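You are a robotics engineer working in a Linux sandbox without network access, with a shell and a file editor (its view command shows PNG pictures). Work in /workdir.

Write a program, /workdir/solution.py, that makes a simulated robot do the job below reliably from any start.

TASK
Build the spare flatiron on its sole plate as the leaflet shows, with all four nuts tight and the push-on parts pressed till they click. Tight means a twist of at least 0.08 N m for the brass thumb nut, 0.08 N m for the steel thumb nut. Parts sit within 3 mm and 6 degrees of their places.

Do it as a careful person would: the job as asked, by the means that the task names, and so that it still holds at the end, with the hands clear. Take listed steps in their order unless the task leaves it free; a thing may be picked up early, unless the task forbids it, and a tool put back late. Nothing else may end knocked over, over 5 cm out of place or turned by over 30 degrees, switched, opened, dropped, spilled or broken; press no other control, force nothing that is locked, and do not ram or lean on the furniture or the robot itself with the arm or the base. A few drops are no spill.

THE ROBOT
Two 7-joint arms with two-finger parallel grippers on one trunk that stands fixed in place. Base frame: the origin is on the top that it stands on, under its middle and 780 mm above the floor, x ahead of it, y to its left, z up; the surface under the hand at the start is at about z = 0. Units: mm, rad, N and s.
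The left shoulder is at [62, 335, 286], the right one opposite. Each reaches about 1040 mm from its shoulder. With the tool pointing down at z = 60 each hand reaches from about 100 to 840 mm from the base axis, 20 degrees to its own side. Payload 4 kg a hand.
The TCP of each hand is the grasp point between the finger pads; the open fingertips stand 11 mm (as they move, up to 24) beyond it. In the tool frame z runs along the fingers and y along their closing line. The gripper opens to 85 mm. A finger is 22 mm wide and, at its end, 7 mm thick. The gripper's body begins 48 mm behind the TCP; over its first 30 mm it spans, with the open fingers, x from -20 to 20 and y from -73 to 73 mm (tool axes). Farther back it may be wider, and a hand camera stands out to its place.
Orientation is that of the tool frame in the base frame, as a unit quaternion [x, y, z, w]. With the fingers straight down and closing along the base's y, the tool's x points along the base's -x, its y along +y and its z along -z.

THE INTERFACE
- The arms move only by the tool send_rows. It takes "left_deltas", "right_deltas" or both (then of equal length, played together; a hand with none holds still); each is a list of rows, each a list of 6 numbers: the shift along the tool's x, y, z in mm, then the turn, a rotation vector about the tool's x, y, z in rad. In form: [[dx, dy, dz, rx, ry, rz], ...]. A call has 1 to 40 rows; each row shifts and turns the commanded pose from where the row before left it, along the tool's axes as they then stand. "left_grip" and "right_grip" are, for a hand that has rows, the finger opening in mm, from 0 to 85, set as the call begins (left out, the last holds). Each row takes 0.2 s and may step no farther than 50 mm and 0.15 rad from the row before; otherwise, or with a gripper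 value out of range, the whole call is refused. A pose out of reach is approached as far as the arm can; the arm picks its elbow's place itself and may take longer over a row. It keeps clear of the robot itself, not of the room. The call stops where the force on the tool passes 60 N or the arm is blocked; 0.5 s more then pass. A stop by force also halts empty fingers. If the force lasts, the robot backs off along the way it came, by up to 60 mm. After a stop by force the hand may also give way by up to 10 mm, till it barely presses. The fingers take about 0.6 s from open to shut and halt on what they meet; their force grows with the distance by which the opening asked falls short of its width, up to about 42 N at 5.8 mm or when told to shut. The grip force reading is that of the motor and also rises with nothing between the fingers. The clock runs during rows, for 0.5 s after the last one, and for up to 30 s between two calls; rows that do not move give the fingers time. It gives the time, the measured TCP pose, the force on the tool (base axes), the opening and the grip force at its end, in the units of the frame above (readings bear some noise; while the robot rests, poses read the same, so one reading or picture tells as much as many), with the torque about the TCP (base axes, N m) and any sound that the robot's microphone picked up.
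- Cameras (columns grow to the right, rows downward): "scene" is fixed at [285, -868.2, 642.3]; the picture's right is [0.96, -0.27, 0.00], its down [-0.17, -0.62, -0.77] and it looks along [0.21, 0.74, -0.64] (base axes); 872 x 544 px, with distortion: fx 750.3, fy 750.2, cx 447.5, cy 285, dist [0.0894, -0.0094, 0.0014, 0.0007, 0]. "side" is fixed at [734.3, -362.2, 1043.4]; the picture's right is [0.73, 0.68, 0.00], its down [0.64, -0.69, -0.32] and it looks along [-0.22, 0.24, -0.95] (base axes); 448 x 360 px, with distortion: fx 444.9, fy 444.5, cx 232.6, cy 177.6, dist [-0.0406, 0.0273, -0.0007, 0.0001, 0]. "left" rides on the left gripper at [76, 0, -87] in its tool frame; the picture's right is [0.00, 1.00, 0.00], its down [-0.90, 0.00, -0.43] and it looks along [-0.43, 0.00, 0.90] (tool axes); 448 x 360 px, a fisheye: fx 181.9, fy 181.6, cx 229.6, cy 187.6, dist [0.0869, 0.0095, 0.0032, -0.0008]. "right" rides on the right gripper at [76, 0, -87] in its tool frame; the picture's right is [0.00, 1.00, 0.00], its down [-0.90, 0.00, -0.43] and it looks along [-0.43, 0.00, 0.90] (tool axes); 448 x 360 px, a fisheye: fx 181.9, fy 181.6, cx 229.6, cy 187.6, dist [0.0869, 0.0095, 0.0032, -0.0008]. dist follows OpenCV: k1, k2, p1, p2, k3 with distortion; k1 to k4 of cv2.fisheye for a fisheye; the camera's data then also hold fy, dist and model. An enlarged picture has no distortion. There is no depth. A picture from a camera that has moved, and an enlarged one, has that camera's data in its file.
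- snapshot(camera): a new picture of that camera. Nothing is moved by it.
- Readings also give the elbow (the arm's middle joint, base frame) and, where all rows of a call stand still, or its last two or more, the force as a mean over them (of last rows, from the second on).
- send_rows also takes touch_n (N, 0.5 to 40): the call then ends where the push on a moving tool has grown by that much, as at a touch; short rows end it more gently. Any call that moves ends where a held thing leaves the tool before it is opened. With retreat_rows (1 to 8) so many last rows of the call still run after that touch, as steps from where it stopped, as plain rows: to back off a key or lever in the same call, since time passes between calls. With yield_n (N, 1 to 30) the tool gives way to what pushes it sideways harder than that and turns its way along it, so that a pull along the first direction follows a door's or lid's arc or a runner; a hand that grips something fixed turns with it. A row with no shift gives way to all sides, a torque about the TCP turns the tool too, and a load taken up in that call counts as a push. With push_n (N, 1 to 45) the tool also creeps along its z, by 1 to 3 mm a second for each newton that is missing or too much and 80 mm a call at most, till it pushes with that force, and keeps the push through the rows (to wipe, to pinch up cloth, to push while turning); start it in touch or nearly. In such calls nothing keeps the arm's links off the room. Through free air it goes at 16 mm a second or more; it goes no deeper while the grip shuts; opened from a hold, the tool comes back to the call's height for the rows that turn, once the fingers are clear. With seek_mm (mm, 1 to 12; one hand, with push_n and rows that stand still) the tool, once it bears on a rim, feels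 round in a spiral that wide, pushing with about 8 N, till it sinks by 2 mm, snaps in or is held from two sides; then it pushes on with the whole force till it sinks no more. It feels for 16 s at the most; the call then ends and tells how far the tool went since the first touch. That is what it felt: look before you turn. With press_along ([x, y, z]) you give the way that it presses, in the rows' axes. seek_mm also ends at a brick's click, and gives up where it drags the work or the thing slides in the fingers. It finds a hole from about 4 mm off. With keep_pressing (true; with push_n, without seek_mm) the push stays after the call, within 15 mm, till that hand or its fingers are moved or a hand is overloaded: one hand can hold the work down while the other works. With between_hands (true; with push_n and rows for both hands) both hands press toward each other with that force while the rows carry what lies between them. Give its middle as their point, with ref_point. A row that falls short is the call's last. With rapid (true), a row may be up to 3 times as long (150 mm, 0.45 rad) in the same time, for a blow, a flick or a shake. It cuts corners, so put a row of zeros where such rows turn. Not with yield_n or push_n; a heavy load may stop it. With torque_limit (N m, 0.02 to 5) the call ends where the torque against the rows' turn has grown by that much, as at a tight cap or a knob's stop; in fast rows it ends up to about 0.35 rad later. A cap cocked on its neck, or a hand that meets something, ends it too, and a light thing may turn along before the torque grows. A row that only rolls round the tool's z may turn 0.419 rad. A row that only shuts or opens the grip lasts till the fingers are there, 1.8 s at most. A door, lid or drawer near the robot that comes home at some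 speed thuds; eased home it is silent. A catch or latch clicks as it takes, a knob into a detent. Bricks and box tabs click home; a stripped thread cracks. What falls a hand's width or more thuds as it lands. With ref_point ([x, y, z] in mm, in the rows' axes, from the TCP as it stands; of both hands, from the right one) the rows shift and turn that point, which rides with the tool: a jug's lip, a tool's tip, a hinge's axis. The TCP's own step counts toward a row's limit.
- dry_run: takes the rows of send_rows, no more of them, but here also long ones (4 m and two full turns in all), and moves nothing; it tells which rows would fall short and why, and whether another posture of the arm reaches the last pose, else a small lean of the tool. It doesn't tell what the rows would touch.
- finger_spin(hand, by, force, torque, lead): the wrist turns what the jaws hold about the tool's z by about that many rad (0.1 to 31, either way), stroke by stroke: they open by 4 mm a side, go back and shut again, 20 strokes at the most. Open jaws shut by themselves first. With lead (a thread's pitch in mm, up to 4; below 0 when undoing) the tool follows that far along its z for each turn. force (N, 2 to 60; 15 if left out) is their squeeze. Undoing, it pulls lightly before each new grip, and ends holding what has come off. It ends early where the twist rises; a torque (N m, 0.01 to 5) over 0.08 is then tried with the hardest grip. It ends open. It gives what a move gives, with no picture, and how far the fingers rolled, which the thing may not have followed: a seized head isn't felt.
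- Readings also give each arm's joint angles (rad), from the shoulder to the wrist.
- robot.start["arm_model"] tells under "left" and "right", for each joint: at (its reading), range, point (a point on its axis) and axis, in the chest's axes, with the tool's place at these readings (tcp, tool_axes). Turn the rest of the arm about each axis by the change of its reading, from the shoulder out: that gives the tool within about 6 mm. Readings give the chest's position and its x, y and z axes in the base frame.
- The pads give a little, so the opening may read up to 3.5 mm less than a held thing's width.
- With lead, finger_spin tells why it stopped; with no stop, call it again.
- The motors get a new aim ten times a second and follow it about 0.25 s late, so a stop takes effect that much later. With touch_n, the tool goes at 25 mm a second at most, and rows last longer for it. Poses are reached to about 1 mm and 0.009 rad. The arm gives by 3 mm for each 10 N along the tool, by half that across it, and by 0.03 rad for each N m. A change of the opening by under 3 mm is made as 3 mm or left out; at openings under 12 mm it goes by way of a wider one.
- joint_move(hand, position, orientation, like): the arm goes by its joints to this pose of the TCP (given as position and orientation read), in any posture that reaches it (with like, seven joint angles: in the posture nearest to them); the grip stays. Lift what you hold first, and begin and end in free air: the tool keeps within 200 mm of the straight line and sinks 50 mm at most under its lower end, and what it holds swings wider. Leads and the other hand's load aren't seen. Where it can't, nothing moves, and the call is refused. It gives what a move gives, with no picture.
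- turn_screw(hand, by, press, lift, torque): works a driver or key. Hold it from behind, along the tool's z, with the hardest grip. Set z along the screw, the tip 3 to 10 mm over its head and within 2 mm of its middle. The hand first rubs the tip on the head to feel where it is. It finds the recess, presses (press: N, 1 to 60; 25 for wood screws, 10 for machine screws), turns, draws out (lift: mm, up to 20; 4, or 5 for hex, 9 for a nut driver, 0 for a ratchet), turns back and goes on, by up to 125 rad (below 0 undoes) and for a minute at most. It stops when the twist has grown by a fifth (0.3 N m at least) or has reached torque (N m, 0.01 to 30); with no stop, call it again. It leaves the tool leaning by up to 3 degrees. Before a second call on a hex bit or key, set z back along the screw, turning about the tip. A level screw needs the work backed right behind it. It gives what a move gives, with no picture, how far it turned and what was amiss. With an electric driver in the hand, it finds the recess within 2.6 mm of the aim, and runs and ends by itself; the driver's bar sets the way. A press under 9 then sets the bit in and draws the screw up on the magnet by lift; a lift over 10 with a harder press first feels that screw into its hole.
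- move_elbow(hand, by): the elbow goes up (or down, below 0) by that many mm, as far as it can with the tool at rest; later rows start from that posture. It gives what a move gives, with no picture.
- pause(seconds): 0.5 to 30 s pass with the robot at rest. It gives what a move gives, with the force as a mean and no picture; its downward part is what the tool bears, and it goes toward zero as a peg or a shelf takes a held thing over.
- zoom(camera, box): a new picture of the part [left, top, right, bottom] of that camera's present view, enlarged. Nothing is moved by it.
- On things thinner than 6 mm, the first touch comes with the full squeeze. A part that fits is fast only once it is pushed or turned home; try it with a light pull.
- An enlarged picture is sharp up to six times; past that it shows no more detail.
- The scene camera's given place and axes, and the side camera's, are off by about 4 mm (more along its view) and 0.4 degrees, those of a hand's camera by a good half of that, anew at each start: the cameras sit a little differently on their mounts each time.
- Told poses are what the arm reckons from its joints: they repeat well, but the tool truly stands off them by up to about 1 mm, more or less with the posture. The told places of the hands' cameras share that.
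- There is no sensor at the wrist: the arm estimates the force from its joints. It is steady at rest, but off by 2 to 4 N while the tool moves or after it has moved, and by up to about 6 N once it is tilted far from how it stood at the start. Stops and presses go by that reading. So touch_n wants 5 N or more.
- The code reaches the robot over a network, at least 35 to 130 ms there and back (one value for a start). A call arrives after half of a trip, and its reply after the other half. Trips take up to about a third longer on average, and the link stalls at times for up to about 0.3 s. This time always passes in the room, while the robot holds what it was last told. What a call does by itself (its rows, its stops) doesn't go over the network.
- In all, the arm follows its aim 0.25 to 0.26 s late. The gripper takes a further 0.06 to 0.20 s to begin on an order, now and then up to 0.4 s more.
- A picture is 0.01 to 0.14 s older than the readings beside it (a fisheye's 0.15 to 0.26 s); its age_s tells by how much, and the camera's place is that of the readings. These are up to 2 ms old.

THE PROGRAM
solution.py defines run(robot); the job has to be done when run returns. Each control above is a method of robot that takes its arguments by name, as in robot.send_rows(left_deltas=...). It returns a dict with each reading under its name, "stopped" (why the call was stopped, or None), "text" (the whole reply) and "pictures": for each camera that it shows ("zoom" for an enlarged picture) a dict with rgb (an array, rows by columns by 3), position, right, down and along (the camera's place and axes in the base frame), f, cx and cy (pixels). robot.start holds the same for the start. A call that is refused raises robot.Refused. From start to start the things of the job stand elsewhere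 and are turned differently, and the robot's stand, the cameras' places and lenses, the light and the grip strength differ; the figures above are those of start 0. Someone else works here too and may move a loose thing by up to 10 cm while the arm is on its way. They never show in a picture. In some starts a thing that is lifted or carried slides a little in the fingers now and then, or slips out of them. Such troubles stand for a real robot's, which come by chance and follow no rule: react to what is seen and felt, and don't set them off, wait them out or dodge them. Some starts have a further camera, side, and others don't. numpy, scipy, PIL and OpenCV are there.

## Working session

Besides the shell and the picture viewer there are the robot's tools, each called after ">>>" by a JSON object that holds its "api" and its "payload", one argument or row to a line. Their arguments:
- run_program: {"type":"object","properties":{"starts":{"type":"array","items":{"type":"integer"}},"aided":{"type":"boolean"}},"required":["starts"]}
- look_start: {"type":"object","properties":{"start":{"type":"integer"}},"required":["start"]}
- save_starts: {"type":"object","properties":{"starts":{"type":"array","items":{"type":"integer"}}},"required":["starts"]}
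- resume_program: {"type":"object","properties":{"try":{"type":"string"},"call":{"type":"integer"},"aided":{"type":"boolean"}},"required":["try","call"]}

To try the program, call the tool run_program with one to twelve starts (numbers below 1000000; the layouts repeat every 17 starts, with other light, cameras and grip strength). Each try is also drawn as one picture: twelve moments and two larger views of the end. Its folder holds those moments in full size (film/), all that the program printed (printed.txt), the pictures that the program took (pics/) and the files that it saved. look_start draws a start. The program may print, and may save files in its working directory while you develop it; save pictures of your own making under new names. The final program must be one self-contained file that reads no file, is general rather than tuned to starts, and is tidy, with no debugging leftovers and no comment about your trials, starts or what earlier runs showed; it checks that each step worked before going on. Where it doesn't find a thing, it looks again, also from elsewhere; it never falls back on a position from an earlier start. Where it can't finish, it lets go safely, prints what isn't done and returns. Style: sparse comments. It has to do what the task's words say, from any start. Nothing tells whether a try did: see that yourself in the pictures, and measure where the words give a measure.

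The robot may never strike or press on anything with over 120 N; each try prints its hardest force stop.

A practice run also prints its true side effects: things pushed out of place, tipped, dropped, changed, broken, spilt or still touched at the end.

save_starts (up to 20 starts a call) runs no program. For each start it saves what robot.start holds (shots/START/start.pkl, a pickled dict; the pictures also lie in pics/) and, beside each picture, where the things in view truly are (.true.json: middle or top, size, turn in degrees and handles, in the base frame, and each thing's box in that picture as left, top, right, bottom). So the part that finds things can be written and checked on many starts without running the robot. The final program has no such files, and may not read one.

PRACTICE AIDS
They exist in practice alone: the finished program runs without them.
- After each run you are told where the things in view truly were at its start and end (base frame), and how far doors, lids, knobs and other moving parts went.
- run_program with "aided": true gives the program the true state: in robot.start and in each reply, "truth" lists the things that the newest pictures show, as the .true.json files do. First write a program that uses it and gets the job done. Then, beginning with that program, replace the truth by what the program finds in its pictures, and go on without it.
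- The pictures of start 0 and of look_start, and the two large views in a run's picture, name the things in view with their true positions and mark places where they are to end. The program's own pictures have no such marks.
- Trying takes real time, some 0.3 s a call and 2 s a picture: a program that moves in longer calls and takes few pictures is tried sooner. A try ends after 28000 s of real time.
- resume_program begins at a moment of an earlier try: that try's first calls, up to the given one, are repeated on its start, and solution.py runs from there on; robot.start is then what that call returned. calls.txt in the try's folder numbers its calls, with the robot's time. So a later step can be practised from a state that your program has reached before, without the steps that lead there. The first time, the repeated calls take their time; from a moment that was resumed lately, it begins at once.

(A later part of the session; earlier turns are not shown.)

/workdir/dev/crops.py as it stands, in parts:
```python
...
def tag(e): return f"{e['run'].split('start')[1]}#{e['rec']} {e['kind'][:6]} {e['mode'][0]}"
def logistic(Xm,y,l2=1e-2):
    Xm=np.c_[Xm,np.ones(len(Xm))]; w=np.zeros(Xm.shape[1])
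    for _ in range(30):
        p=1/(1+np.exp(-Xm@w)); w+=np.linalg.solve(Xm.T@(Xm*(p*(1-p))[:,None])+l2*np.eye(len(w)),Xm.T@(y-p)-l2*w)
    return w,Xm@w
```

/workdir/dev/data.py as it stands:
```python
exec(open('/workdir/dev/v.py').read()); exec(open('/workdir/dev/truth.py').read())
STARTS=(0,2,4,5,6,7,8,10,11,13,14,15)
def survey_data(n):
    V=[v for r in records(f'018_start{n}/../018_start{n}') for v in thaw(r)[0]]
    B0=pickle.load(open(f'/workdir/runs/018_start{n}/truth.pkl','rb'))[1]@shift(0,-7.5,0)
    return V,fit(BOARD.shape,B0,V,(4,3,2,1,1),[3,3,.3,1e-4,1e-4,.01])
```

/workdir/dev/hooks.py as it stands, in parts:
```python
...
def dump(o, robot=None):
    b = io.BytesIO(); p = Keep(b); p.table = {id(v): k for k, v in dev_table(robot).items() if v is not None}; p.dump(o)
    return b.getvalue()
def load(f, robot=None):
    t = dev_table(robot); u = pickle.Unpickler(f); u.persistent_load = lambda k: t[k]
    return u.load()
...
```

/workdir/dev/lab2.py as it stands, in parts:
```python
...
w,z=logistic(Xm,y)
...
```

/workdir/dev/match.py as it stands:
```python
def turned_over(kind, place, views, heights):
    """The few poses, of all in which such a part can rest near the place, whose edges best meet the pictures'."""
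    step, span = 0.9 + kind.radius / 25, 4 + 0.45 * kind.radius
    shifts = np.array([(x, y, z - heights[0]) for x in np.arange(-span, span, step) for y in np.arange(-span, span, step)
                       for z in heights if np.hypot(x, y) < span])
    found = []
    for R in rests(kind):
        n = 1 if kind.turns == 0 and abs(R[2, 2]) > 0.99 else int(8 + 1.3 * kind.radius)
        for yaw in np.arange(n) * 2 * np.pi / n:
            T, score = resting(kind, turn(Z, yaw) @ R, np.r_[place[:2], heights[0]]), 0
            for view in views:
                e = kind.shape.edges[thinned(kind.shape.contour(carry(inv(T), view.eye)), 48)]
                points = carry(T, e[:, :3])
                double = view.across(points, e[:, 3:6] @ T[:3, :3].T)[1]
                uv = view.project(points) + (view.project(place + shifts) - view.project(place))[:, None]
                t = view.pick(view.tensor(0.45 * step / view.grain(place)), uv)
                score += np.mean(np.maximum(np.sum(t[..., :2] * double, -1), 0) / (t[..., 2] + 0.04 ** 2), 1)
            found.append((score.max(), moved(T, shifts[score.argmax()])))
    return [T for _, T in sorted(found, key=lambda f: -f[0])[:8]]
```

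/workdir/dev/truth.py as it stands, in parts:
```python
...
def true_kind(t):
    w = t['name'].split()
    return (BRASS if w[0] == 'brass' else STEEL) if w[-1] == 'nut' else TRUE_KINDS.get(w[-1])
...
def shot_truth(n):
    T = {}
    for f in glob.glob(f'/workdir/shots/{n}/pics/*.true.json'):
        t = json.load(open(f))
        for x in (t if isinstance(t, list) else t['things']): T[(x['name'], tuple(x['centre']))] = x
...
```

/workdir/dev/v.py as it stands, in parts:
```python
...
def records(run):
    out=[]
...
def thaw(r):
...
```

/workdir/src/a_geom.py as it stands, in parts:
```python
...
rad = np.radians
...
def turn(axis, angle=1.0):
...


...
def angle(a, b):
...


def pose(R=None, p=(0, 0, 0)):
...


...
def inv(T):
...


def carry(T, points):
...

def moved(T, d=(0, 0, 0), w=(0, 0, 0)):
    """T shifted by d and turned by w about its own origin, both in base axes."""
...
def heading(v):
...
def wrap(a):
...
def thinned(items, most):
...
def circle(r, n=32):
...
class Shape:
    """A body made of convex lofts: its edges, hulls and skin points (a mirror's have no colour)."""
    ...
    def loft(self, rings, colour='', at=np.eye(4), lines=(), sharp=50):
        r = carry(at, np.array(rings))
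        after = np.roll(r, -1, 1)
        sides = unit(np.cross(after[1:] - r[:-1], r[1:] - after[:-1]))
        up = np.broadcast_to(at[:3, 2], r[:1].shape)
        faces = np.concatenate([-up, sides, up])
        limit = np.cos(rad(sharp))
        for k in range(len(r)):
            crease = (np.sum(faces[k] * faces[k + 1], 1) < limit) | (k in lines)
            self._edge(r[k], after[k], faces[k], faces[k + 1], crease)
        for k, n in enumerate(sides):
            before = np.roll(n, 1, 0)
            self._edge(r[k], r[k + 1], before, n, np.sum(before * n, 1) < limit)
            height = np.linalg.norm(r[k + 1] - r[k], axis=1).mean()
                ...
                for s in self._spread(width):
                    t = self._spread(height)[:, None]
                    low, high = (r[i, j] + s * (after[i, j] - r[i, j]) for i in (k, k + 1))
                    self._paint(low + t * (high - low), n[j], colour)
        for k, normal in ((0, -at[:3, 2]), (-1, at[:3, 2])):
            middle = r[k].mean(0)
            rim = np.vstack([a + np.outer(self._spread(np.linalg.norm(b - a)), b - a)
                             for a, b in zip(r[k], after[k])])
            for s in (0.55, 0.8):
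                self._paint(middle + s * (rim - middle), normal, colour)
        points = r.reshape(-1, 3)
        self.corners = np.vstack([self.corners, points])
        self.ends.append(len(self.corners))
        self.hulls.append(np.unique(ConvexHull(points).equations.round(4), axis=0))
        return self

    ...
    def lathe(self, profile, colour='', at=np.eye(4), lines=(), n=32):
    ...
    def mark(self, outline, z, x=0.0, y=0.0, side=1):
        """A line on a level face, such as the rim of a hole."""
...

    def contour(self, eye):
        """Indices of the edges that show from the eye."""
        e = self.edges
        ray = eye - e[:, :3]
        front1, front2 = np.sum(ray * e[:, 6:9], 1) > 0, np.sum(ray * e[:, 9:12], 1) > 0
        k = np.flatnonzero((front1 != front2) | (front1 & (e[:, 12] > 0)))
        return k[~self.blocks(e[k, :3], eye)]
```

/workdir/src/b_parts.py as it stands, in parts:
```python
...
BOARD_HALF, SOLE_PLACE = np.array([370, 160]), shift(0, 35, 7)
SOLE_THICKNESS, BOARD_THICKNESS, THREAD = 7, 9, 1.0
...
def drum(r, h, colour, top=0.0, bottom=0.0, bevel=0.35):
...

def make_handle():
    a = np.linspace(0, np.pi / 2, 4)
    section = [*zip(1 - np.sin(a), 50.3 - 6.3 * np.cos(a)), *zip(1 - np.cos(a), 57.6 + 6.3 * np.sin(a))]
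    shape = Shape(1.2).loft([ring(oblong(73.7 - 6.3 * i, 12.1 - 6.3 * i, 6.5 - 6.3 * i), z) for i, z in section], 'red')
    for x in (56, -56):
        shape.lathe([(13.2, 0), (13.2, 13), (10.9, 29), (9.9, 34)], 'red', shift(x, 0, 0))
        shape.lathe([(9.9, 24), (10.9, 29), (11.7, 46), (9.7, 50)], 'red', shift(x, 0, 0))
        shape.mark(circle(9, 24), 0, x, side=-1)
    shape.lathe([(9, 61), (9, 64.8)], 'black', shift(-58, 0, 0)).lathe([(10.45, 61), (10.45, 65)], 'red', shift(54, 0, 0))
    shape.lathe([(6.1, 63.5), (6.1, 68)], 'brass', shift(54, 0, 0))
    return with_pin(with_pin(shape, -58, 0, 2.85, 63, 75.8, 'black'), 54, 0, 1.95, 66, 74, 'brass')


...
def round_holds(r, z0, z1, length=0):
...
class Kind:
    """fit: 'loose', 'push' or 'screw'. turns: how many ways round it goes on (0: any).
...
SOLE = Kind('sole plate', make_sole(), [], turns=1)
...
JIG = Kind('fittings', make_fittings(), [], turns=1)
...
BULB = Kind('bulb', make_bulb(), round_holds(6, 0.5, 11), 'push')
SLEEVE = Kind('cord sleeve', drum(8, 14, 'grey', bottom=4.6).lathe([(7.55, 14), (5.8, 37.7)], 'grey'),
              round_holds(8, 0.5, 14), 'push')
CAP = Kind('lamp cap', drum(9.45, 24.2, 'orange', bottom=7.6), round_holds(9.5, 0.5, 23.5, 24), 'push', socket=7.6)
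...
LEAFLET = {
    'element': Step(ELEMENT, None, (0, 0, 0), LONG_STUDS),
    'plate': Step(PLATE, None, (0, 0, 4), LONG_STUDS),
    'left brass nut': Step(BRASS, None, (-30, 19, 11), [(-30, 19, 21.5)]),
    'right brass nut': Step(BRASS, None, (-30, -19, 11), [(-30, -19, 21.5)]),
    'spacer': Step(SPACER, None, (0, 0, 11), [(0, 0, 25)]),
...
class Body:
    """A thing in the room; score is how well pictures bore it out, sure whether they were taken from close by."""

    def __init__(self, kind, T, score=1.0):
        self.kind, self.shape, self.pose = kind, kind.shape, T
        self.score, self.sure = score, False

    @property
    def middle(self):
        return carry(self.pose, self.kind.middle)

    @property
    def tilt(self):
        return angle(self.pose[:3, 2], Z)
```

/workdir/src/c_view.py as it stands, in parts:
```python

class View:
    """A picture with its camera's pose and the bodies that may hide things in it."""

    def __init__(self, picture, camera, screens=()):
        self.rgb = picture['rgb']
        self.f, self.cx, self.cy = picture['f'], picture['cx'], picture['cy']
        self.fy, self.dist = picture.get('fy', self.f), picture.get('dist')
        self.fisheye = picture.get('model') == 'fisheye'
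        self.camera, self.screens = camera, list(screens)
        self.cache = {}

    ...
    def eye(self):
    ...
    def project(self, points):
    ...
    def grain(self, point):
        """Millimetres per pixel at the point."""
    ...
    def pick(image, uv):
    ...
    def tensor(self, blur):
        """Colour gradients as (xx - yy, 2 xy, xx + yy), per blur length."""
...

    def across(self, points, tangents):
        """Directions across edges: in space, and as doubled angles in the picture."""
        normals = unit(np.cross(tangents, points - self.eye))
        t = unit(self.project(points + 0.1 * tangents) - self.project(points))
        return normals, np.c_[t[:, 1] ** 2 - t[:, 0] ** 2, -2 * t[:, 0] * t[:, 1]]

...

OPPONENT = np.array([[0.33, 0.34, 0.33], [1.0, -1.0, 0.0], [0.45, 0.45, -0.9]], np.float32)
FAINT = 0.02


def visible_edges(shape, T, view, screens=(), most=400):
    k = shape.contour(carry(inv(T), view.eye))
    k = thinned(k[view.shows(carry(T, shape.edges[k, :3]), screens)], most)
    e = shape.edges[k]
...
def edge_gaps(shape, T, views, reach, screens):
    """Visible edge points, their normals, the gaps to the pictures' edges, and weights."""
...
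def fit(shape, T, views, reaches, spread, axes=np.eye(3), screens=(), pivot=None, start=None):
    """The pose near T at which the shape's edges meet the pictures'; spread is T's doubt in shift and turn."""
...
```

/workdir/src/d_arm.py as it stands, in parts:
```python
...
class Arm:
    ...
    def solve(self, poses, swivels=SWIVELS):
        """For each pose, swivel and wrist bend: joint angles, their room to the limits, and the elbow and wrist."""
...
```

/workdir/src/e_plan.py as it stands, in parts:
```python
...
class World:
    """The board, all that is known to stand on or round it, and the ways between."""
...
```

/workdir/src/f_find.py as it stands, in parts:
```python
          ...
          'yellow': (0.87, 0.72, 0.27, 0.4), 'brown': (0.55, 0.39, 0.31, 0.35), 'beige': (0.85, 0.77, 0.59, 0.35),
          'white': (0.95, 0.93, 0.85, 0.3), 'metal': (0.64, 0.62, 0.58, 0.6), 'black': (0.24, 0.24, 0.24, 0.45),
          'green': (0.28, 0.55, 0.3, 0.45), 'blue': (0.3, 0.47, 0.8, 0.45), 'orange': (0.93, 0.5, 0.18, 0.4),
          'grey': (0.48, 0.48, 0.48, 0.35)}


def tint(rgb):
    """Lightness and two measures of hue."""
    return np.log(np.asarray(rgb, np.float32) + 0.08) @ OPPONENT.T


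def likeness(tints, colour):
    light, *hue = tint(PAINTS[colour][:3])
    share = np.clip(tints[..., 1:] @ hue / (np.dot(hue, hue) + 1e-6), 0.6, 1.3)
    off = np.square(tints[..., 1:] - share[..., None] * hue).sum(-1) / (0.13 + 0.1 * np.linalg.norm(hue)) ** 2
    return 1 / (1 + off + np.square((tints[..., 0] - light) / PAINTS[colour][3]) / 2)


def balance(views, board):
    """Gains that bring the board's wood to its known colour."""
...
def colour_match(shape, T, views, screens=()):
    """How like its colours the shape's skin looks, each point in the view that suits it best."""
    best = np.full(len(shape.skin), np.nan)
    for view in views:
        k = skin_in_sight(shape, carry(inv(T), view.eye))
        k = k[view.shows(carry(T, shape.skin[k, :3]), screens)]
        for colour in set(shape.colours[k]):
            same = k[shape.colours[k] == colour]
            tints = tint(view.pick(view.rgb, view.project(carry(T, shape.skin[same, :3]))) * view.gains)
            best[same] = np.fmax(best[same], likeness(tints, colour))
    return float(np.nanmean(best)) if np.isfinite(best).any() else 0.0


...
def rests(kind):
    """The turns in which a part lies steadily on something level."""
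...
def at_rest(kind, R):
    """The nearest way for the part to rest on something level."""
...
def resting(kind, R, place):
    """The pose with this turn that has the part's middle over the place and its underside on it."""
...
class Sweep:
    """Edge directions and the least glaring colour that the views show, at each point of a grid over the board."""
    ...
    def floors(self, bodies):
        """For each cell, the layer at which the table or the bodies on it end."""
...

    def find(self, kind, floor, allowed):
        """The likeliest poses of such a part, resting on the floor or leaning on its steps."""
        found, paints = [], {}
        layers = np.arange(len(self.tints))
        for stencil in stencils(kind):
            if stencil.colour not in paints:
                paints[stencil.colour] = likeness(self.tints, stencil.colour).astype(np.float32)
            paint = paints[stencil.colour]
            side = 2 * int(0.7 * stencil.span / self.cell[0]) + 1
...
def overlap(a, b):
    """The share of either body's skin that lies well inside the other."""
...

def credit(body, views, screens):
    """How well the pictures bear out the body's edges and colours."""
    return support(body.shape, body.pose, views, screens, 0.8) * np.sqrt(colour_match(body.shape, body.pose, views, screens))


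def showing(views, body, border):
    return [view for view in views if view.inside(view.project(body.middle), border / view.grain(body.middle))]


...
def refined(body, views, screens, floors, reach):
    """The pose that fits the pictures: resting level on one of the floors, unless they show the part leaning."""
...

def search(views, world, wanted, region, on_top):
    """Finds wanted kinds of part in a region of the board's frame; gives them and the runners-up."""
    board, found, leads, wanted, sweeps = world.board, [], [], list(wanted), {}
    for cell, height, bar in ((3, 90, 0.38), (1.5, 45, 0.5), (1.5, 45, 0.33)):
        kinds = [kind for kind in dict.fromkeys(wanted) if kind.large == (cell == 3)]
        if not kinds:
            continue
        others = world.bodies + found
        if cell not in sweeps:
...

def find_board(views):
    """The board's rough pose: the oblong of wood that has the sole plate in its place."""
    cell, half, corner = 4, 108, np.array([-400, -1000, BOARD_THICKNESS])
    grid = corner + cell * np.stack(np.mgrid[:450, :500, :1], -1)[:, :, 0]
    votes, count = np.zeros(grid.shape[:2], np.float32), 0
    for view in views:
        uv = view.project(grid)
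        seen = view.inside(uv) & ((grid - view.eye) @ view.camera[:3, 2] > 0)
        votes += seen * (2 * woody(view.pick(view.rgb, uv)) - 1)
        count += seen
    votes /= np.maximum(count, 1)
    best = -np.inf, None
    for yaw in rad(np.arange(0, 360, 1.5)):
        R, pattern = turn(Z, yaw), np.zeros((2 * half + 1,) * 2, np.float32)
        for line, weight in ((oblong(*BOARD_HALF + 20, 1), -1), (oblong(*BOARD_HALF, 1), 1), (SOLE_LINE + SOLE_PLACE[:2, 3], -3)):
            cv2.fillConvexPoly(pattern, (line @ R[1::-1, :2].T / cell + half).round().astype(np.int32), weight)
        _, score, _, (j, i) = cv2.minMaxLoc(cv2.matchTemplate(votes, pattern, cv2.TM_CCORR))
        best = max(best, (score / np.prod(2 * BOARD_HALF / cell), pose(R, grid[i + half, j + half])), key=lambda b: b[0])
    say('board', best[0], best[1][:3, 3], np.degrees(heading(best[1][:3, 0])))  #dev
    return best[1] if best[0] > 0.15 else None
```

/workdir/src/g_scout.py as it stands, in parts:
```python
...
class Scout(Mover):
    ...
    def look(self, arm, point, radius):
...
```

View /workdir/pics/s.png

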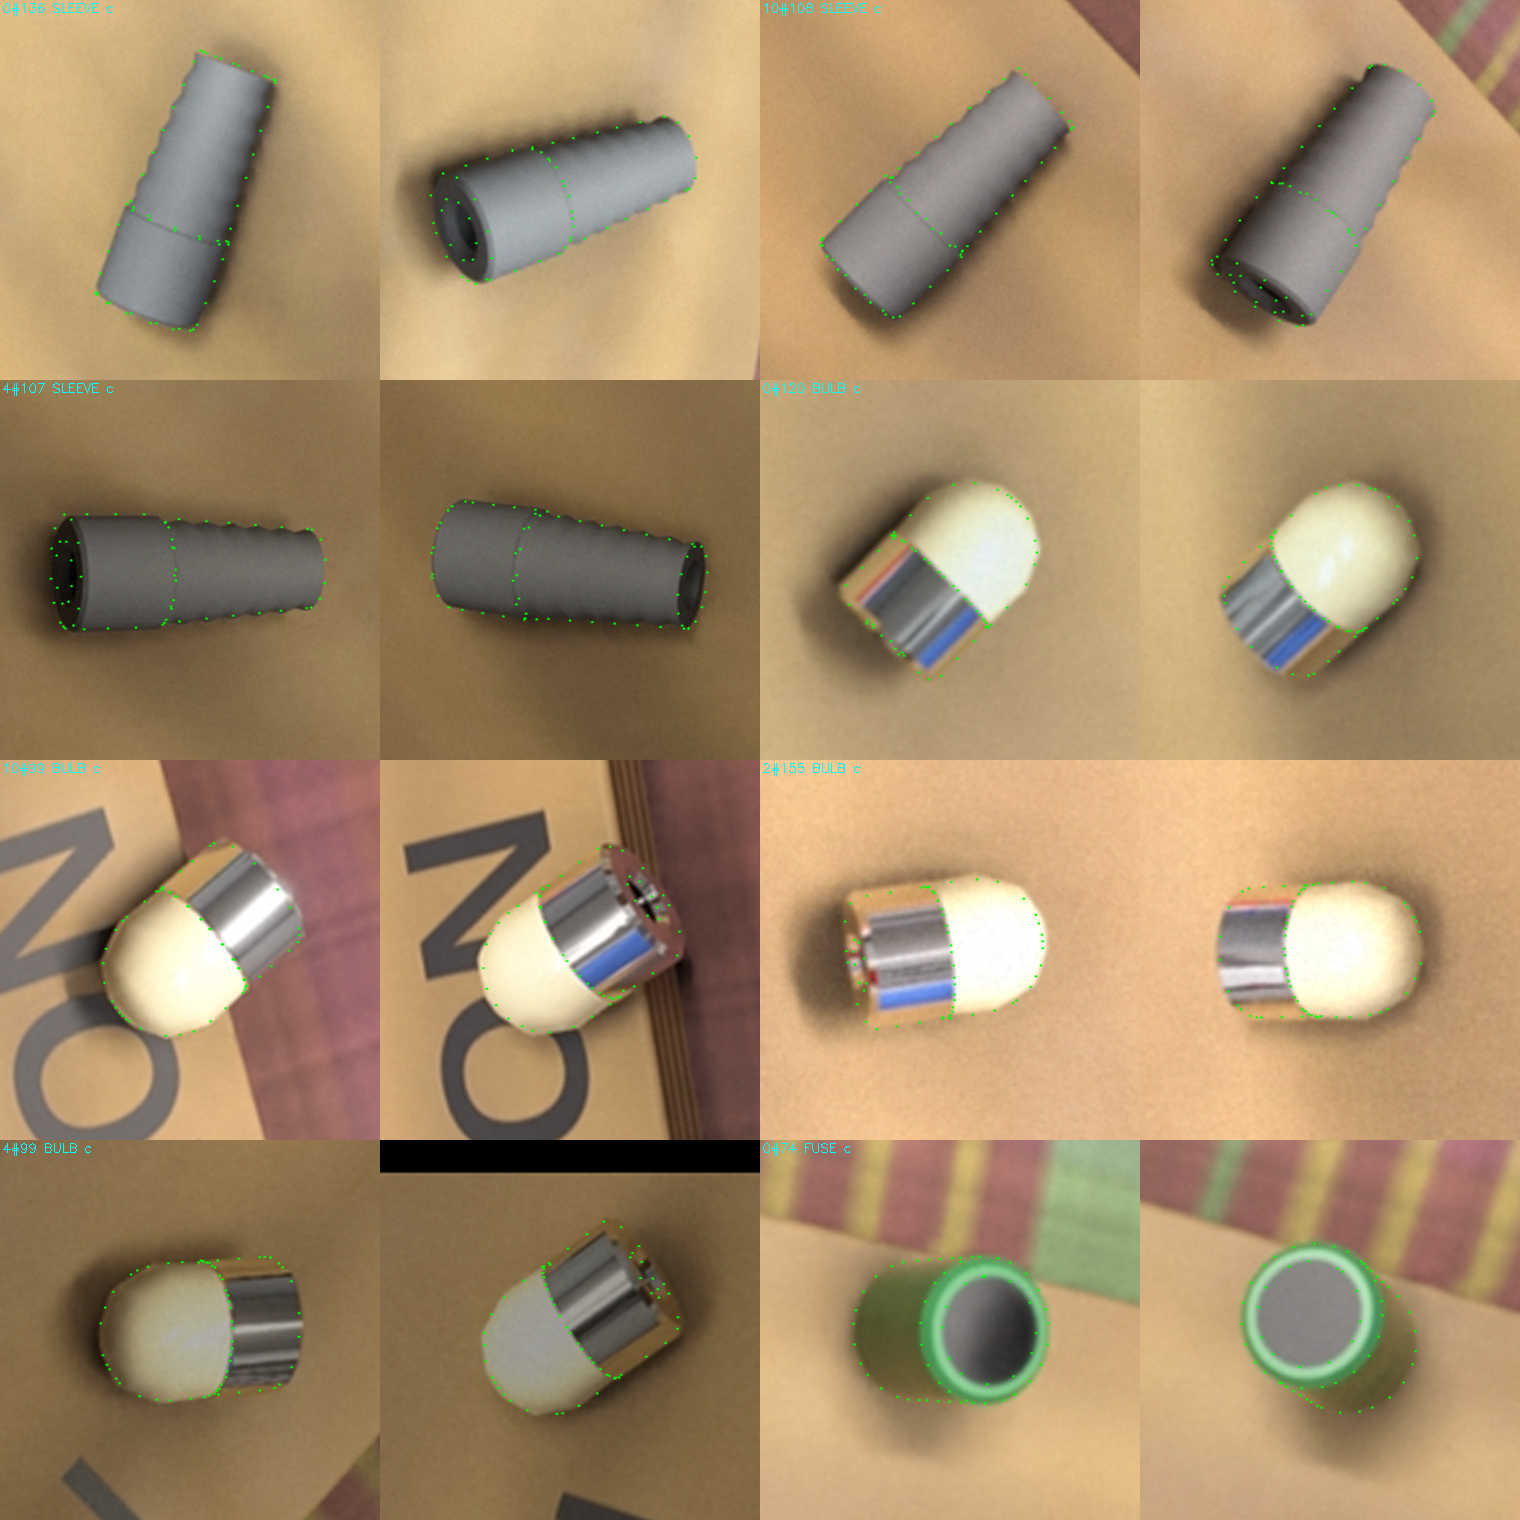

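```bash
cd /workdir; export OMP_NUM_THREADS=1 OPENBLAS_NUM_THREADS=1; cat /tmp/f2.txt; python3 dev/lab.py > /dev/null; python3 dev/lab2.py | tail -22 ; cat > /tmp/a.py <<'EOF'
exec(open('/workdir/dev/crops.py').read())
E=pickle.load(open('/workdir/data/all2.pkl','rb'))
for title,S in (('vs nothing',[e for e in E if e['true'] or not e['on']]),('all',E)):
  y=np.array([e['true'] for e in S])*1.; print(title,len(S),y.sum())
  for keys in ('sup col','dir col','dir col con','dir col par','dir col con par','dir col con lean','dir col con clut','dir col con lift','dir col con lean lift min'):
    keys=keys.split(); Xm=np.nan_to_num(np.array([[abs(e['F'][k]) for k in keys] for e in S]),nan=.6); w,z=logistic(Xm,y)
    print('  ',keys,w.round(1),'loss %.0f'%np.sum(np.log1p(np.exp(-z*(2*y-1)))))
EOF
python3 /tmp/a.py
```

```text
BULB       survey  10 sup 0.48/0.53 dir 0.34/0.42 col 0.70/0.83 con 0.60/0.73 clut 0.56/0.74 first 0.36/0.45
SLEEVE     close    6 sup 0.49/0.55 dir 0.44/0.49 col 0.73/0.76 con 0.68/0.72 clut 0.32/0.37 first 0.42/0.48
SLEEVE     wide     1 sup 0.52/0.52 dir 0.37/0.37 col 0.67/0.67 con 0.62/0.62 clut 0.66/0.66 first 0.43/0.43
SLEEVE     survey   6 sup 0.45/0.52 dir 0.31/0.43 col 0.69/0.70 con 0.65/0.70 clut 0.55/0.59 first 0.29/0.42
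CAP        close    4 sup 0.79/0.80 dir 0.72/0.73 col 0.54/0.70 con 0.93/0.94 clut 0.37/0.50 first 0.60/0.67
CAP        wide    13 sup 0.63/0.70 dir 0.56/0.66 col 0.64/0.70 con 0.84/0.87 clut 0.71/0.75 first 0.21/0.58
CAP        survey  11 sup 0.67/0.73 dir 0.59/0.68 col 0.70/0.75 con 0.87/0.90 clut 0.70/0.79 first 0.55/0.63
0#0 SPACER s z 4.1 ev 45 nv 3 vs STEEL z 0.0 ev 49 nv 3
0#20 SPACER w z 7.7 ev 45 nv 2 vs BRASS z 0.8 ev 57 nv 2
0#138 SLEEVE w z -3.0 ev 26 nv 2 vs STEEL z -3.1 ev 4 nv 2
10#19 FUSE w z 0.9 ev 38 nv 2 vs BULB z 0.7 ev 45 nv 2
14#28 SPACER s z 7.1 ev 98 nv 4 vs BRASS z -0.3 ev 108 nv 4
14#53 THERMO c z 1.6 ev 702 nv 2 vs BULB z 2.1 ev 184 nv 2
14#54 THERMO c z 1.0 ev 664 nv 2 vs BULB z 0.4 ev 156 nv 2
2#0 BRASS s z 1.7 ev 55 nv 2 vs SPACER z 2.5 ev 22 nv 2
2#0 SPACER s z 4.2 ev 57 nv 4 vs BRASS z -0.7 ev 76 nv 4
2#17 SPACER w z 7.9 ev 32 nv 2 vs BRASS z -1.7 ev 35 nv 2
2#68 FUSE w z -3.3 ev 18 nv 2 vs BULB z -1.1 ev 4 nv 2
2#92 FUSE c z -1.5 ev 158 nv 2 vs BULB z -0.4 ev 65 nv 2
2#93 FUSE c z -1.4 ev 155 nv 2 vs BULB z -2.2 ev 45 nv 2
2#94 FUSE s z -1.8 ev 66 nv 4 vs BULB z -1.9 ev 21 nv 4
2#128 BULB c z -3.6 ev -37 nv 2 vs SPACER z -3.5 ev -31 nv 2
vs nothing 923 321.0
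   ['sup', 'col'] [ 20.8   4.1 -15.1] loss 233
   ['dir', 'col'] [ 31.5  13.9 -22.6] loss 68
   ['dir', 'col', 'con'] [ 20.6  12.8  18.1 -29.8] loss 42
   ['dir', 'col', 'par'] [ 28.8  10.9   7.6 -24.5] loss 54
   ['dir', 'col', 'con', 'par'] [ 19.7  11.   16.4   6.1 -31.1] loss 36
   ['dir', 'col', 'con', 'lean'] [ 21.1  12.8  15.7  -9.7 -27. ] loss 34
   ['dir', 'col', 'con', 'clut'] [ 20.1  12.8  18.1   1.2 -30.3] loss 42
   ['dir', 'col', 'con', 'lift'] [ 20.4  11.6  18.3  -0.8 -28. ] loss 37
   ['dir', 'col', 'con', 'lean', 'lift', 'min'] [ 23.7  11.9  18.4  -6.8  -0.4  -7.7 -25.7] loss 28
all 1426 321.0
   ['sup', 'col'] [ 21.6   5.8 -17. ] loss 275
   ['dir', 'col'] [ 26.1  12.4 -20.5] loss 149
   ['dir', 'col', 'con'] [ 20.7  12.3   9.5 -25. ] loss 136
   ['dir', 'col', 'par'] [ 25.3  11.9   1.8 -21.2] loss 148
   ['dir', 'col', 'con', 'par'] [ 20.7  12.4   9.7  -0.4 -25. ] loss 136
   ['dir', 'col', 'con', 'lean'] [ 20.5  12.8   9.4  -7.9 -24.4] loss 125
   ['dir', 'col', 'con', 'clut'] [ 20.3  12.    9.2   1.3 -25.2] loss 135
   ['dir', 'col', 'con', 'lift'] [ 20.5  11.3   9.8  -0.7 -23.6] loss 125
   ['dir', 'col', 'con', 'lean', 'lift', 'min'] [ 23.2  12.2  10.2  -6.7  -0.6  -3.9 -23.4] loss 116
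```

```bash
cd /workdir; export OMP_NUM_THREADS=1 OPENBLAS_NUM_THREADS=1; ps aux | grep feat.py | head -2; cat /tmp/f2.txt; ls -la data; cat > /tmp/a.py <<'EOF'
exec(open('/workdir/dev/crops.py').read())
E=pickle.load(open('/workdir/data/all2.pkl','rb'))
K=lambda e:globals()[e['kind']]
def sc(f,a=(.4,.25,.35,.1)): return a[0]*f['dir']+a[1]*f['col']+a[2]*f['con']-a[3]*f['lean']
crit={'score':lambda f:sc(f),'ev':lambda f:f['ev']}
for c in(.4,.5,.55):
    for al in(.5,1): crit[f'{c} Q^{al}']=lambda f,c=c,al=al:(sc(f)-c)*(f['Q']/f['nv'])**al
for c in(.4,.5):
    for al in(.5,1): crit[f'B {c} Q^{al}']=lambda f,c=c,al=al:(sc(f,(.6,.25,.15,.1))-c)*(f['Q']/f['nv'])**al
groups={}
for e in E: groups.setdefault((e['run'],e['rec']),[]).append(e)
pairs=[(e,o) for g in groups.values() for e in g if e['true'] for o in g if not o['true'] and o['kind']!=e['kind'] and overlap(Body(K(e),e['best']),Body(K(o),o['best']))>=.1]
print(len(pairs))
for name,c in crit.items():
    line=f'{name:14s}'
    for mode in('close','wide','survey'):
        S=[e for e in E if e['true'] and e['mode']==mode and e['d']<4.5]; bad=[]
        for e in S:
            f=max((f for f in e['f'] if f),key=c); t=np.degrees(f['tilt'])
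            if min(abs(t-e['ttilt']),abs(180-t-e['ttilt']))>20: bad.append(tag(e))
        r=sorted((max(c(f) for f in o['f'] if f)/max(1e-3,max(c(f) for f in e['f'] if f)),tag(e),o['kind']) for e,o in pairs if e['mode']==mode)[::-1]
        line+=f" | {mode} pose {len(bad)}/{len(S)} rivals "+' '.join(f'{x[0]:.2f}' for x in r[:4])
        if mode=='close': extra=(bad,r[:2])
    print(line); print('      ',extra)
EOF
python3 /tmp/a.py
```

```text
agent     6589  0.0  0.0   4320  2672 ?        S    02:46   0:00 grep feat.py
020_start5 368.08940529823303
total 27192
drwxr-xr-x  2 agent agent    4096 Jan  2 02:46 .
drwxr-xr-x 10 agent agent    4096 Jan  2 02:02 ..
-rw-r--r--  1 agent agent 1417326 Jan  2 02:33 020_start0.feat.pkl
-rw-r--r--  1 agent agent  711151 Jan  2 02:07 020_start0.pkl
-rw-r--r--  1 agent agent  860291 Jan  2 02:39 020_start10.feat.pkl
-rw-r--r--  1 agent agent  434587 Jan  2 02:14 020_start10.pkl
-rw-r--r--  1 agent agent  792729 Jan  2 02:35 020_start14.feat.pkl
-rw-r--r--  1 agent agent  389405 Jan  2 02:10 020_start14.pkl
-rw-r--r--  1 agent agent 2558487 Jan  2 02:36 020_start2.feat.pkl
-rw-r--r--  1 agent agent 1293718 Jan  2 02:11 020_start2.pkl
-rw-r--r--  1 agent agent  748984 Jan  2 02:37 020_start4.feat.pkl
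-rw-r--r--  1 agent agent  377029 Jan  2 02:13 020_start4.pkl
-rw-r--r--  1 agent agent 2805612 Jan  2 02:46 020_start5.feat.pkl
-rw-r--r--  1 agent agent 1410960 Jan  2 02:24 020_start5.pkl
-rw-r--r--  1 agent agent 7000774 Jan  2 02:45 all.pkl
-rw-r--r--  1 agent agent 7000626 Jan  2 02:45 all2.pkl
498
score          | close pose 4/127 rivals 1.04 1.03 1.02 0.99 | wide pose 10/54 rivals 1.08 1.01 0.99 0.99 | survey pose 5/83 rivals 1.04 0.99 0.98 0.96
       (['2#128 BULB c', '2#155 BULB c', '2#161 BULB c', '2#187 BULB c'], [(np.float64(1.0425763946164035), '2#9 BRASS c', 'SPACER'), (np.float64(1.0258879956331721), '2#92 FUSE c', 'BULB')])
ev             | close pose 2/127 rivals 0.75 0.73 0.72 0.66 | wide pose 15/54 rivals 1.25 1.17 1.12 1.04 | survey pose 5/83 rivals 1.43 1.32 1.11 1.10
       (['2#128 BULB c', '2#161 BULB c'], [(np.float64(0.7462714323876434), '4#25 SPACER c', 'BRASS'), (np.float64(0.7299033074435073), '14#17 FUSE c', 'BLOCK')])
0.4 Q^0.5      | close pose 2/127 rivals 1.03 0.98 0.97 0.96 | wide pose 9/54 rivals 1.23 1.07 1.02 1.02 | survey pose 4/83 rivals 0.97 0.97 0.90 0.79
       (['2#128 BULB c', '2#161 BULB c'], [(np.float64(1.0282096608432028), '2#92 FUSE c', 'BULB'), (np.float64(0.9846723801528076), '2#93 FUSE c', 'BULB')])
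0.4 Q^1        | close pose 3/127 rivals 0.98 0.98 0.93 0.87 | wide pose 7/54 rivals 1.17 1.15 1.11 1.09 | survey pose 5/83 rivals 1.01 0.91 0.85 0.85
       (['14#26 BRASS c', '2#128 BULB c', '2#161 BULB c'], [(np.float64(0.9811688416015283), '2#128 BULB c', 'SPACER'), (np.float64(0.9797003517400192), '2#92 FUSE c', 'BULB')])
0.5 Q^0.5      | close pose 4/127 rivals 1.11 1.03 1.02 0.85 | wide pose 10/54 rivals 1.72 1.02 0.94 0.93 | survey pose 5/83 rivals 1.03 0.93 0.85 0.64
       (['2#128 BULB c', '2#155 BULB c', '2#161 BULB c', '2#187 BULB c'], [(np.float64(1.1079631815391955), '2#92 FUSE c', 'BULB'), (np.float64(1.030208374669533), '2#93 FUSE c', 'BULB')])
0.5 Q^1        | close pose 2/127 rivals 1.06 0.97 0.90 0.75 | wide pose 9/54 rivals 1.63 1.15 1.05 1.05 | survey pose 4/83 rivals 0.96 0.91 0.80 0.70
       (['2#128 BULB c', '2#161 BULB c'], [(np.float64(1.0556912271946353), '2#92 FUSE c', 'BULB'), (np.float64(0.9698152885396536), '2#93 FUSE c', 'BULB')])
0.55 Q^0.5     | close pose 4/127 rivals 1.28 1.13 1.07 0.84 | wide pose 10/54 rivals 7.03 0.93 0.80 0.78 | survey pose 5/83 rivals 1.11 0.87 0.70 0.54
       (['2#128 BULB c', '2#155 BULB c', '2#161 BULB c', '2#187 BULB c'], [(np.float64(1.2821764784041887), '2#92 FUSE c', 'BULB'), (np.float64(1.128738848140873), '2#93 FUSE c', 'BULB')])
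0.55 Q^1       | close pose 4/127 rivals 1.22 1.06 0.94 0.74 | wide pose 10/54 rivals 6.66 1.04 0.90 0.88 | survey pose 5/83 rivals 0.98 0.90 0.66 0.51
       (['2#128 BULB c', '2#155 BULB c', '2#161 BULB c', '2#187 BULB c'], [(np.float64(1.2216854156527128), '2#92 FUSE c', 'BULB'), (np.float64(1.0625696884349263), '2#93 FUSE c', 'BULB')])
B 0.4 Q^0.5    | close pose 2/127 rivals 0.99 0.97 0.87 0.79 | wide pose 7/54 rivals 1.45 1.13 0.99 0.99 | survey pose 4/83 rivals 0.88 0.87 0.74 0.74
       (['2#128 BULB c', '2#161 BULB c'], [(np.float64(0.9946226500391602), '2#128 BULB c', 'SPACER'), (np.float64(0.9713981551848268), '2#92 FUSE c', 'BULB')])
B 0.4 Q^1      | close pose 2/127 rivals 1.01 0.93 0.82 0.70 | wide pose 8/54 rivals 1.38 1.19 1.11 1.03 | survey pose 4/83 rivals 0.91 0.85 0.82 0.77
       (['2#128 BULB c', '2#161 BULB c'], [(np.float64(1.013704402741591), '2#128 BULB c', 'SPACER'), (np.float64(0.9255691232600735), '2#92 FUSE c', 'BULB')])
B 0.5 Q^0.5    | close pose 2/127 rivals 1.05 0.72 0.60 0.57 | wide pose 10/54 rivals 165.97 1.40 0.87 0.82 | survey pose 5/83 rivals 0.87 0.74 0.50 0.48
       (['2#128 BULB c', '2#161 BULB c'], [(np.float64(1.0529421571252964), '2#92 FUSE c', 'BULB'), (np.float64(0.7239713862246855), '2#9 BRASS c', 'SPACER')])
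B 0.5 Q^1      | close pose 2/127 rivals 1.00 0.64 0.57 0.51 | wide pose 7/54 rivals 1189.31 1.54 0.91 0.86 | survey pose 5/83 rivals 0.77 0.77 0.56 0.55
       (['2#128 BULB c', '2#161 BULB c'], [(np.float64(1.0032660078797457), '2#92 FUSE c', 'BULB'), (np.float64(0.6406387431963002), '2#9 BRASS c', 'SPACER')])
```

```bash
cd /workdir; cp -r src old/src_ctx_pre_finder; python3 - <<'EOF'
def sub(p,a,b,count=1):
    s=open(p).read(); assert a in s,(p,a); open(p,'w').write(s.replace(a,b,count))
def between(p,a,b,new):
    s=open(p).read(); i=s.index(a); j=s.index(b,i); open(p,'w').write(s[:i]+new+s[j:])
p='src/a_geom.py'
sub(p,"""        r = carry(at, np.array(rings))
        after =""","""        r = carry(at, np.array(rings))
        hull = np.unique(ConvexHull(r.reshape(-1, 3)).equations.round(4), axis=0)
        bare = (self.skin[:, :3] @ hull[:, :3].T + hull[:, 3]).max(1) > 0.02
        self.skin, self.colours = self.skin[bare], self.colours[bare]
        after =""")
sub(p,"""        points = r.reshape(-1, 3)
        self.corners = np.vstack([self.corners, points])
""","""        self.corners = np.vstack([self.corners, r.reshape(-1, 3)])
""")
sub(p,"self.hulls.append(np.unique(ConvexHull(points).equations.round(4), axis=0))","self.hulls.append(hull)")
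sub(p,"for s in (0.55, 0.8):","for s in (0.35, 0.6, 0.85):")
p='src/b_parts.py'
sub(p,"def make_handle():","""def make_sleeve():
    shape = Shape(0.7).lathe([(7.2, 0), (8, 0.8), (8, 14)], 'grey').lathe([(7.35, 14), (5.6, 37.7)], 'grey')
    shape.edges = shape.edges[np.abs(shape.edges[:, 2] - 14) > 0.01]
    return shape.mark(circle(4.3, 24), 0, side=-1).mark(circle(4.3, 24), 37.7)


def make_handle():""")
sub(p,"""SLEEVE = Kind('cord sleeve', drum(8, 14, 'grey', bottom=4.6).lathe([(7.55, 14), (5.8, 37.7)], 'grey'),
              round_holds(8, 0.5, 14), 'push')""","""SLEEVE = Kind('cord sleeve', make_sleeve(), round_holds(8, 0.5, 14), 'push')""")
sub(p,'''    """A thing in the room; score is how well pictures bore it out, sure whether they were taken from close by."""

    def __init__(self, kind, T, score=1.0):
        self.kind, self.shape, self.pose = kind, kind.shape, T
        self.score, self.sure = score, False
''','''    """A thing in the room. score and evidence tell how well pictures bore it out, sure that it needs no closer look."""

    def __init__(self, kind, T):
        self.kind, self.shape, self.pose = kind, kind.shape, T
        self.score, self.evidence, self.sure = 0.0, 0.0, False
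''')
p='src/c_view.py'
sub(p,'''    def across(self, points, tangents):''','''    def tints(self, points):
        if 'soft' not in self.cache:
            self.cache['soft'] = cv2.GaussianBlur(self.rgb, (0, 0), max(0.8, 0.35 / self.grain(self.subject)))
        return tint(self.pick(self.cache['soft'], self.project(points)) * self.gains)

    def across(self, points, tangents):''')
sub(p,'''OPPONENT = np.array([[0.33, 0.34, 0.33], [1.0, -1.0, 0.0], [0.45, 0.45, -0.9]], np.float32)
FAINT = 0.02


''','''def tint(rgb):
    """Lightness and two measures of hue."""
    return np.log(np.asarray(rgb, np.float32) + 0.08) @ OPPONENT.T


''')
sub(p,'''

class View:''','''

OPPONENT = np.array([[0.33, 0.34, 0.33], [1.0, -1.0, 0.0], [0.45, 0.45, -0.9]], np.float32)
FAINT = 0.02


class View:''')
p='src/f_find.py'
between(p,"def tint(rgb):","def likeness","")
sub(p,"'green': (0.28, 0.55, 0.3, 0.45)","'green': (0.34, 0.54, 0.33, 0.5)")
sub(p,"'black': (0.24, 0.24, 0.24, 0.45)","'black': (0.26, 0.255, 0.25, 0.55)")
sub(p,"'grey': (0.48, 0.48, 0.48, 0.35)}\n","'grey': (0.52, 0.51, 0.51, 0.35)}\nPOSSIBLE, LIKELY, CERTAIN = 0.48, 0.56, 0.62\n")
sub(p,"""            tints = tint(view.pick(view.rgb, view.project(carry(T, shape.skin[same, :3]))) * view.gains)
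            best[same] = np.fmax(best[same], likeness(tints, colour))""","""            best[same] = np.fmax(best[same], likeness(view.tints(carry(T, shape.skin[same, :3])), colour))""")
sub(p,'''    def find(self, kind, floor, allowed):''','''    def heights(self, floor, point, radius):
        """The heights at which a part of this size may rest at the point."""
        middle = (carry(inv(self.frame), point) - self.low)[:2] / self.cell[0]
        low, high = (np.clip(middle + d / self.cell[0], 0, np.subtract(floor.shape, 1)).astype(int) for d in (-radius, radius))
        layers = [int(k) for k, _ in Counter(floor[low[0]:high[0] + 1, low[1]:high[1] + 1].ravel()).most_common(2)]
        return self.frame[2, 3] + self.low[2] + self.cell[2] * np.unique(layers + [np.mean(layers)])

    def find(self, kind, floor, allowed):''')
between(p,"def credit(body","def showing",'''def judged(kind, T, views, screens):
    """The body at this pose, rated by its edges in their weakest direction, the contrast across them and its colours."""
    body, rows = Body(kind, T), [np.zeros((0, 6))]
    for view in views:
        points, normals, _, weight, worth = edge_gaps(kind.shape, T, [view], 0.8, screens)
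        if len(points):
            step = np.square(view.tints(points + 1.2 * normals) - view.tints(points - 1.2 * normals)).sum(1)
            rows.append(np.c_[normals, weight, worth, step / (step + 0.15 ** 2)])
    normals, (weight, worth, contrast) = np.vstack(rows)[:, :3], np.vstack(rows)[:, 3:].T
    if len(worth) > 10:
        whole, borne = ((normals.T * w) @ normals + 0.02 * w.sum() * np.eye(3) for w in (worth, worth * weight))
        weakest = np.linalg.eigvals(np.linalg.solve(whole, borne)).real.min()
        colour, lean = colour_match(kind.shape, T, views, screens), angle(at_rest(kind, T[:3, :3])[2], T[2, :3])
        body.score = 0.4 * weakest + 0.25 * colour + 0.35 * contrast.mean() - 0.1 * min(lean, 0.4)
        body.evidence = worth @ (weight + 0.3 * colour - 0.58)
    return body


''')
between(p,"def search(views","def find_board",'''def turned_over(kind, place, views, heights):
    """The few poses, of all in which such a part can rest near the place, whose edges best meet the pictures'."""
    step, span = 0.9 + kind.radius / 25, 4 + 0.45 * kind.radius
    shifts = np.array([(x, y, z - heights[0]) for x in np.arange(-span, span, step) for y in np.arange(-span, span, step)
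                       for z in heights if np.hypot(x, y) < span])
    slides, found = [(view.project(place + shifts) - view.project(place))[:, None] for view in views], []
    for R in rests(kind):
        n = 1 if kind.turns == 0 and abs(R[2, 2]) > 0.99 else int(8 + 1.3 * kind.radius)
        for yaw in np.arange(n) * 2 * np.pi / n:
            T, score = resting(kind, turn(Z, yaw) @ R, np.r_[place[:2], heights[0]]), np.zeros(len(shifts))
            for view, slide in zip(views, slides):
                e = kind.shape.edges[kind.shape.contour(carry(inv(T), view.eye), 70)]
                points = carry(T, e[:, :3])
                double = view.across(points, e[:, 3:6] @ T[:3, :3].T)[1]
                t = view.pick(view.tensor(0.45 * step / view.grain(place)), view.project(points) + slide)
                score += np.mean(np.maximum(np.sum(t[..., :2] * double, -1), 0) / (t[..., 2] + 0.04 ** 2), 1)
            found.append((score.max(), moved(T, shifts[score.argmax()])))
    return [T for _, T in sorted(found, key=lambda f: -f[0])[:7]]


def candidates(kind, sweep, floor, allowed, views, screens, hints, most):
    """The best fit of such a part at each of its likeliest places; hints are bodies to try, and places for all kinds."""
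    lean, found = min(0.2, 4 / kind.radius), []

    def tried(T):
        near = showing(views, Body(kind, T), -kind.radius / 2)
        reaches = (6,) * kind.large + (3, 3, 2, 1.5, 1, 1)
        return judged(kind, fit(kind.shape, T, near, reaches, [3, 3, 2, lean, lean, 0.2], screens=screens), near, screens)

    rough = [tried(T) for T in sweep.find(kind, floor, allowed) + [b.pose for b in hints if b.kind is kind]]
    seeds = sorted((b for b in rough if b.score > 0.4), key=lambda b: -b.score)
    places = []
    for seed in hints[:most == 1 and not kind.large] + seeds:
        if len(places) <= most and all(np.linalg.norm(seed.middle - p) > 0.6 * kind.radius for p in places):
            places.append(seed.middle)
            if kind.large:
                poses = [seed.pose @ pose(turn(Z, np.pi))]
            else:
                poses = turned_over(kind, seed.middle, showing(views, seed, 0)[:3], sweep.heights(floor, seed.middle, kind.radius))
            rivals = [b for b in rough if np.linalg.norm(b.middle - seed.middle) < kind.radius] + [tried(T) for T in poses]
            found.append(max(rivals, key=lambda b: b.evidence))
    return found


def search(views, world, kinds, region, on_top, hints, most):
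    """Finds parts of these kinds in a region of the board's frame; gives them and the runners-up."""
    board, found, leads = world.board, [], []
    for large, cell, height in ((True, 3, 90), (False, 1.5, 45)):
        others, wanted = world.bodies + found, [kind for kind in kinds if kind.large == large]
        if not wanted:
            continue
        height += on_top * max(carry(inv(board.pose) @ b.pose, b.shape.corners)[:, 2].max() for b in others)
        sweep = Sweep(views, board.pose, (*region[0], -BOARD_THICKNESS), (*region[1], height), cell)
        floor, allowed = sweep.floors([board] + others), on_top or large or sweep.floors(others) == 0
        screens = [(b.shape, b.pose, -1) for b in others]
        options = [b for kind in wanted for b in candidates(kind, sweep, floor, allowed, views, screens, hints, most)]
        search.options = getattr(search, 'options', []) + options  #dev
        for body in sorted(options, key=lambda b: (b.score < LIKELY, -b.evidence)):
            clashes = [b for b in world.bodies + found + leads if overlap(body, b) > 0.1]
            if body.score < POSSIBLE or any(b in others or b.kind is body.kind for b in clashes):
                continue
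            if body.score < LIKELY or any(b in clashes or large and b.kind is body.kind for b in found):
                leads.append(body)
            else:
                body.pose = refined(body, showing(views, body, -body.kind.radius / 2), screens, world.floors, 2)
                found.append(body)
    return found, leads


''')
p='src/a_geom.py'
sub(p,'''    def contour(self, eye):
        """Indices of the edges that show from the eye."""''','''    def contour(self, eye, most=10 ** 4):
        """Indices of the edges that show from the eye."""''')
sub(p,"k = np.flatnonzero((front1 != front2) | (front1 & (e[:, 12] > 0)))","k = thinned(np.flatnonzero((front1 != front2) | (front1 & (e[:, 12] > 0))), most)")
EOF
cat > dev/t_survey.py <<'EOF'
"""t_survey.py 018:0 020:2 ...: whole-survey search against the truth"""
exec(open('/workdir/dev/data.py').read())
ALL=[s.kind for s in LEAFLET.values()]
for a in sys.argv[1:]:
    run,n=a.split(':'); n=int(n)
    if run=='018': V,B=survey_data(n)
    else: r=records(f'{run}_start{n}')[0]; V=thaw(r)[0]; B=[T for k,T,m in r['screens'] if k=='JIG'][0]
    g=balance(V,B)
    for v in V: v.gains=g
    t=time.time(); search.options=[]; tr=shot_truth(n%17) if not glob.glob(f'/workdir/shots/{n}') else shot_truth(n)
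    W=World([],B); W.bodies=[Body(JIG,B),Body(SOLE,B@SOLE_PLACE)]; F,leads=search(V,W,list(dict.fromkeys(ALL)),np.array([[-440,-225],[440,180]]),False,[],3); line=f' leads {len(leads)}'
    for k in dict.fromkeys(ALL):
        tk=[x for x in tr if true_kind(x) is k]; tc=np.array([x['centre'] for x in tk]).reshape(-1,3)
        mine=[b for b in F if b.kind is k]; line+=' '+k.name.split()[-1][:4]
        for b in mine:
            d=np.linalg.norm(tc-b.middle,axis=1) if len(tc) else None
            line+=f' {b.score*100:.0f}'
            if d is not None:
                x=tk[d.argmin()]; tilt=np.degrees(b.tilt)
                line+=f'!FAR{d.min():.0f}' if d.min()>4 else f'!T{tilt:.0f}/{x["tilt"]}' if min(abs(tilt-x['tilt']),abs(180-tilt-x['tilt']))>9 else '!REV' if k.turns==1 and abs(wrap(heading(b.pose[:3,0])-rad(x['yaw'])))>.3 else ''
        if len(mine)<ALL.count(k): line+=' !MISSING'+str([f'{b.score*100:.0f}' for b in leads if b.kind is k and(not len(tc) or np.linalg.norm(tc-b.middle,axis=1).min()<5)])
        r=[b.score for b in search.options if b.kind is k and all(np.linalg.norm(b.middle-m.middle)>k.radius for m in mine)]
        line+=f'({max(r+[0])*100:.0f})'
    print(a,f'{time.time()-t:.0f}s',line,flush=True)
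    pickle.dump([(k,b.pose) for b in F for k,o in globals().items() if o is b.kind and k.isupper()],open(f'/tmp/found{n}.pkl','wb'))
EOF
export OMP_NUM_THREADS=1 OPENBLAS_NUM_THREADS=1; (python3 dev/t_survey.py 020:0 020:2 020:4 > /tmp/s1.txt 2>&1 &); python3 dev/t_survey.py 020:5 020:10 020:14; sleep 5; cat /tmp/s1.txt
```

```text
Traceback (most recent call last):
  File "/workdir/dev/t_survey.py", line 11, in <module>
    W=World([],B); W.bodies=[Body(JIG,B),Body(SOLE,B@SOLE_PLACE)]; F,leads=search(V,W,list(dict.fromkeys(ALL)),np.array([[-440,-225],[440,180]]),False,[],3); line=f' leads {len(leads)}'
                                                                           ~~~~~~^^^^^^^^^^^^^^^^^^^^^^^^^^^^^^^^^^^^^^^^^^^^^^^^^^^^^^^^^^^^^^^^^^^^^^^^^^^
  File "/workdir/src/f_find.py", line 320, in search
    options = [b for kind in wanted for b in candidates(kind, sweep, floor, allowed, views, screens, hints, most)]
                                             ~~~~~~~~~~^^^^^^^^^^^^^^^^^^^^^^^^^^^^^^^^^^^^^^^^^^^^^^^^^^^^^^^^^^
  File "/workdir/src/f_find.py", line 294, in candidates
    rough = [tried(T) for T in sweep.find(kind, floor, allowed) + [b.pose for b in hints if b.kind is kind]]
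             ~~~~~^^^
  File "/workdir/src/f_find.py", line 291, in tried
    reaches = (6,) * kind.large + (3, 3, 2, 1.5, 1, 1)
              ~~~~~^~~~~~~~~~~~
TypeError: can't multiply sequence by non-int of type 'numpy.bool'Traceback (most recent call last):
  File "/workdir/dev/t_survey.py", line 11, in <module>
    W=World([],B); W.bodies=[Body(JIG,B),Body(SOLE,B@SOLE_PLACE)]; F,leads=search(V,W,list(dict.fromkeys(ALL)),np.array([[-440,-225],[440,180]]),False,[],3); line=f' leads {len(leads)}'
                                                                           ~~~~~~^^^^^^^^^^^^^^^^^^^^^^^^^^^^^^^^^^^^^^^^^^^^^^^^^^^^^^^^^^^^^^^^^^^^^^^^^^^
  File "/workdir/src/f_find.py", line 320, in search
    options = [b for kind in wanted for b in candidates(kind, sweep, floor, allowed, views, screens, hints, most)]
                                             ~~~~~~~~~~^^^^^^^^^^^^^^^^^^^^^^^^^^^^^^^^^^^^^^^^^^^^^^^^^^^^^^^^^^
  File "/workdir/src/f_find.py", line 294, in candidates
    rough = [tried(T) for T in sweep.find(kind, floor, allowed) + [b.pose for b in hints if b.kind is kind]]
             ~~~~~^^^
  File "/workdir/src/f_find.py", line 291, in tried
    reaches = (6,) * kind.large + (3, 3, 2, 1.5, 1, 1)
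              ~~~~~^~~~~~~~~~~~
TypeError: can't multiply sequence by non-int of type 'numpy.bool'
```

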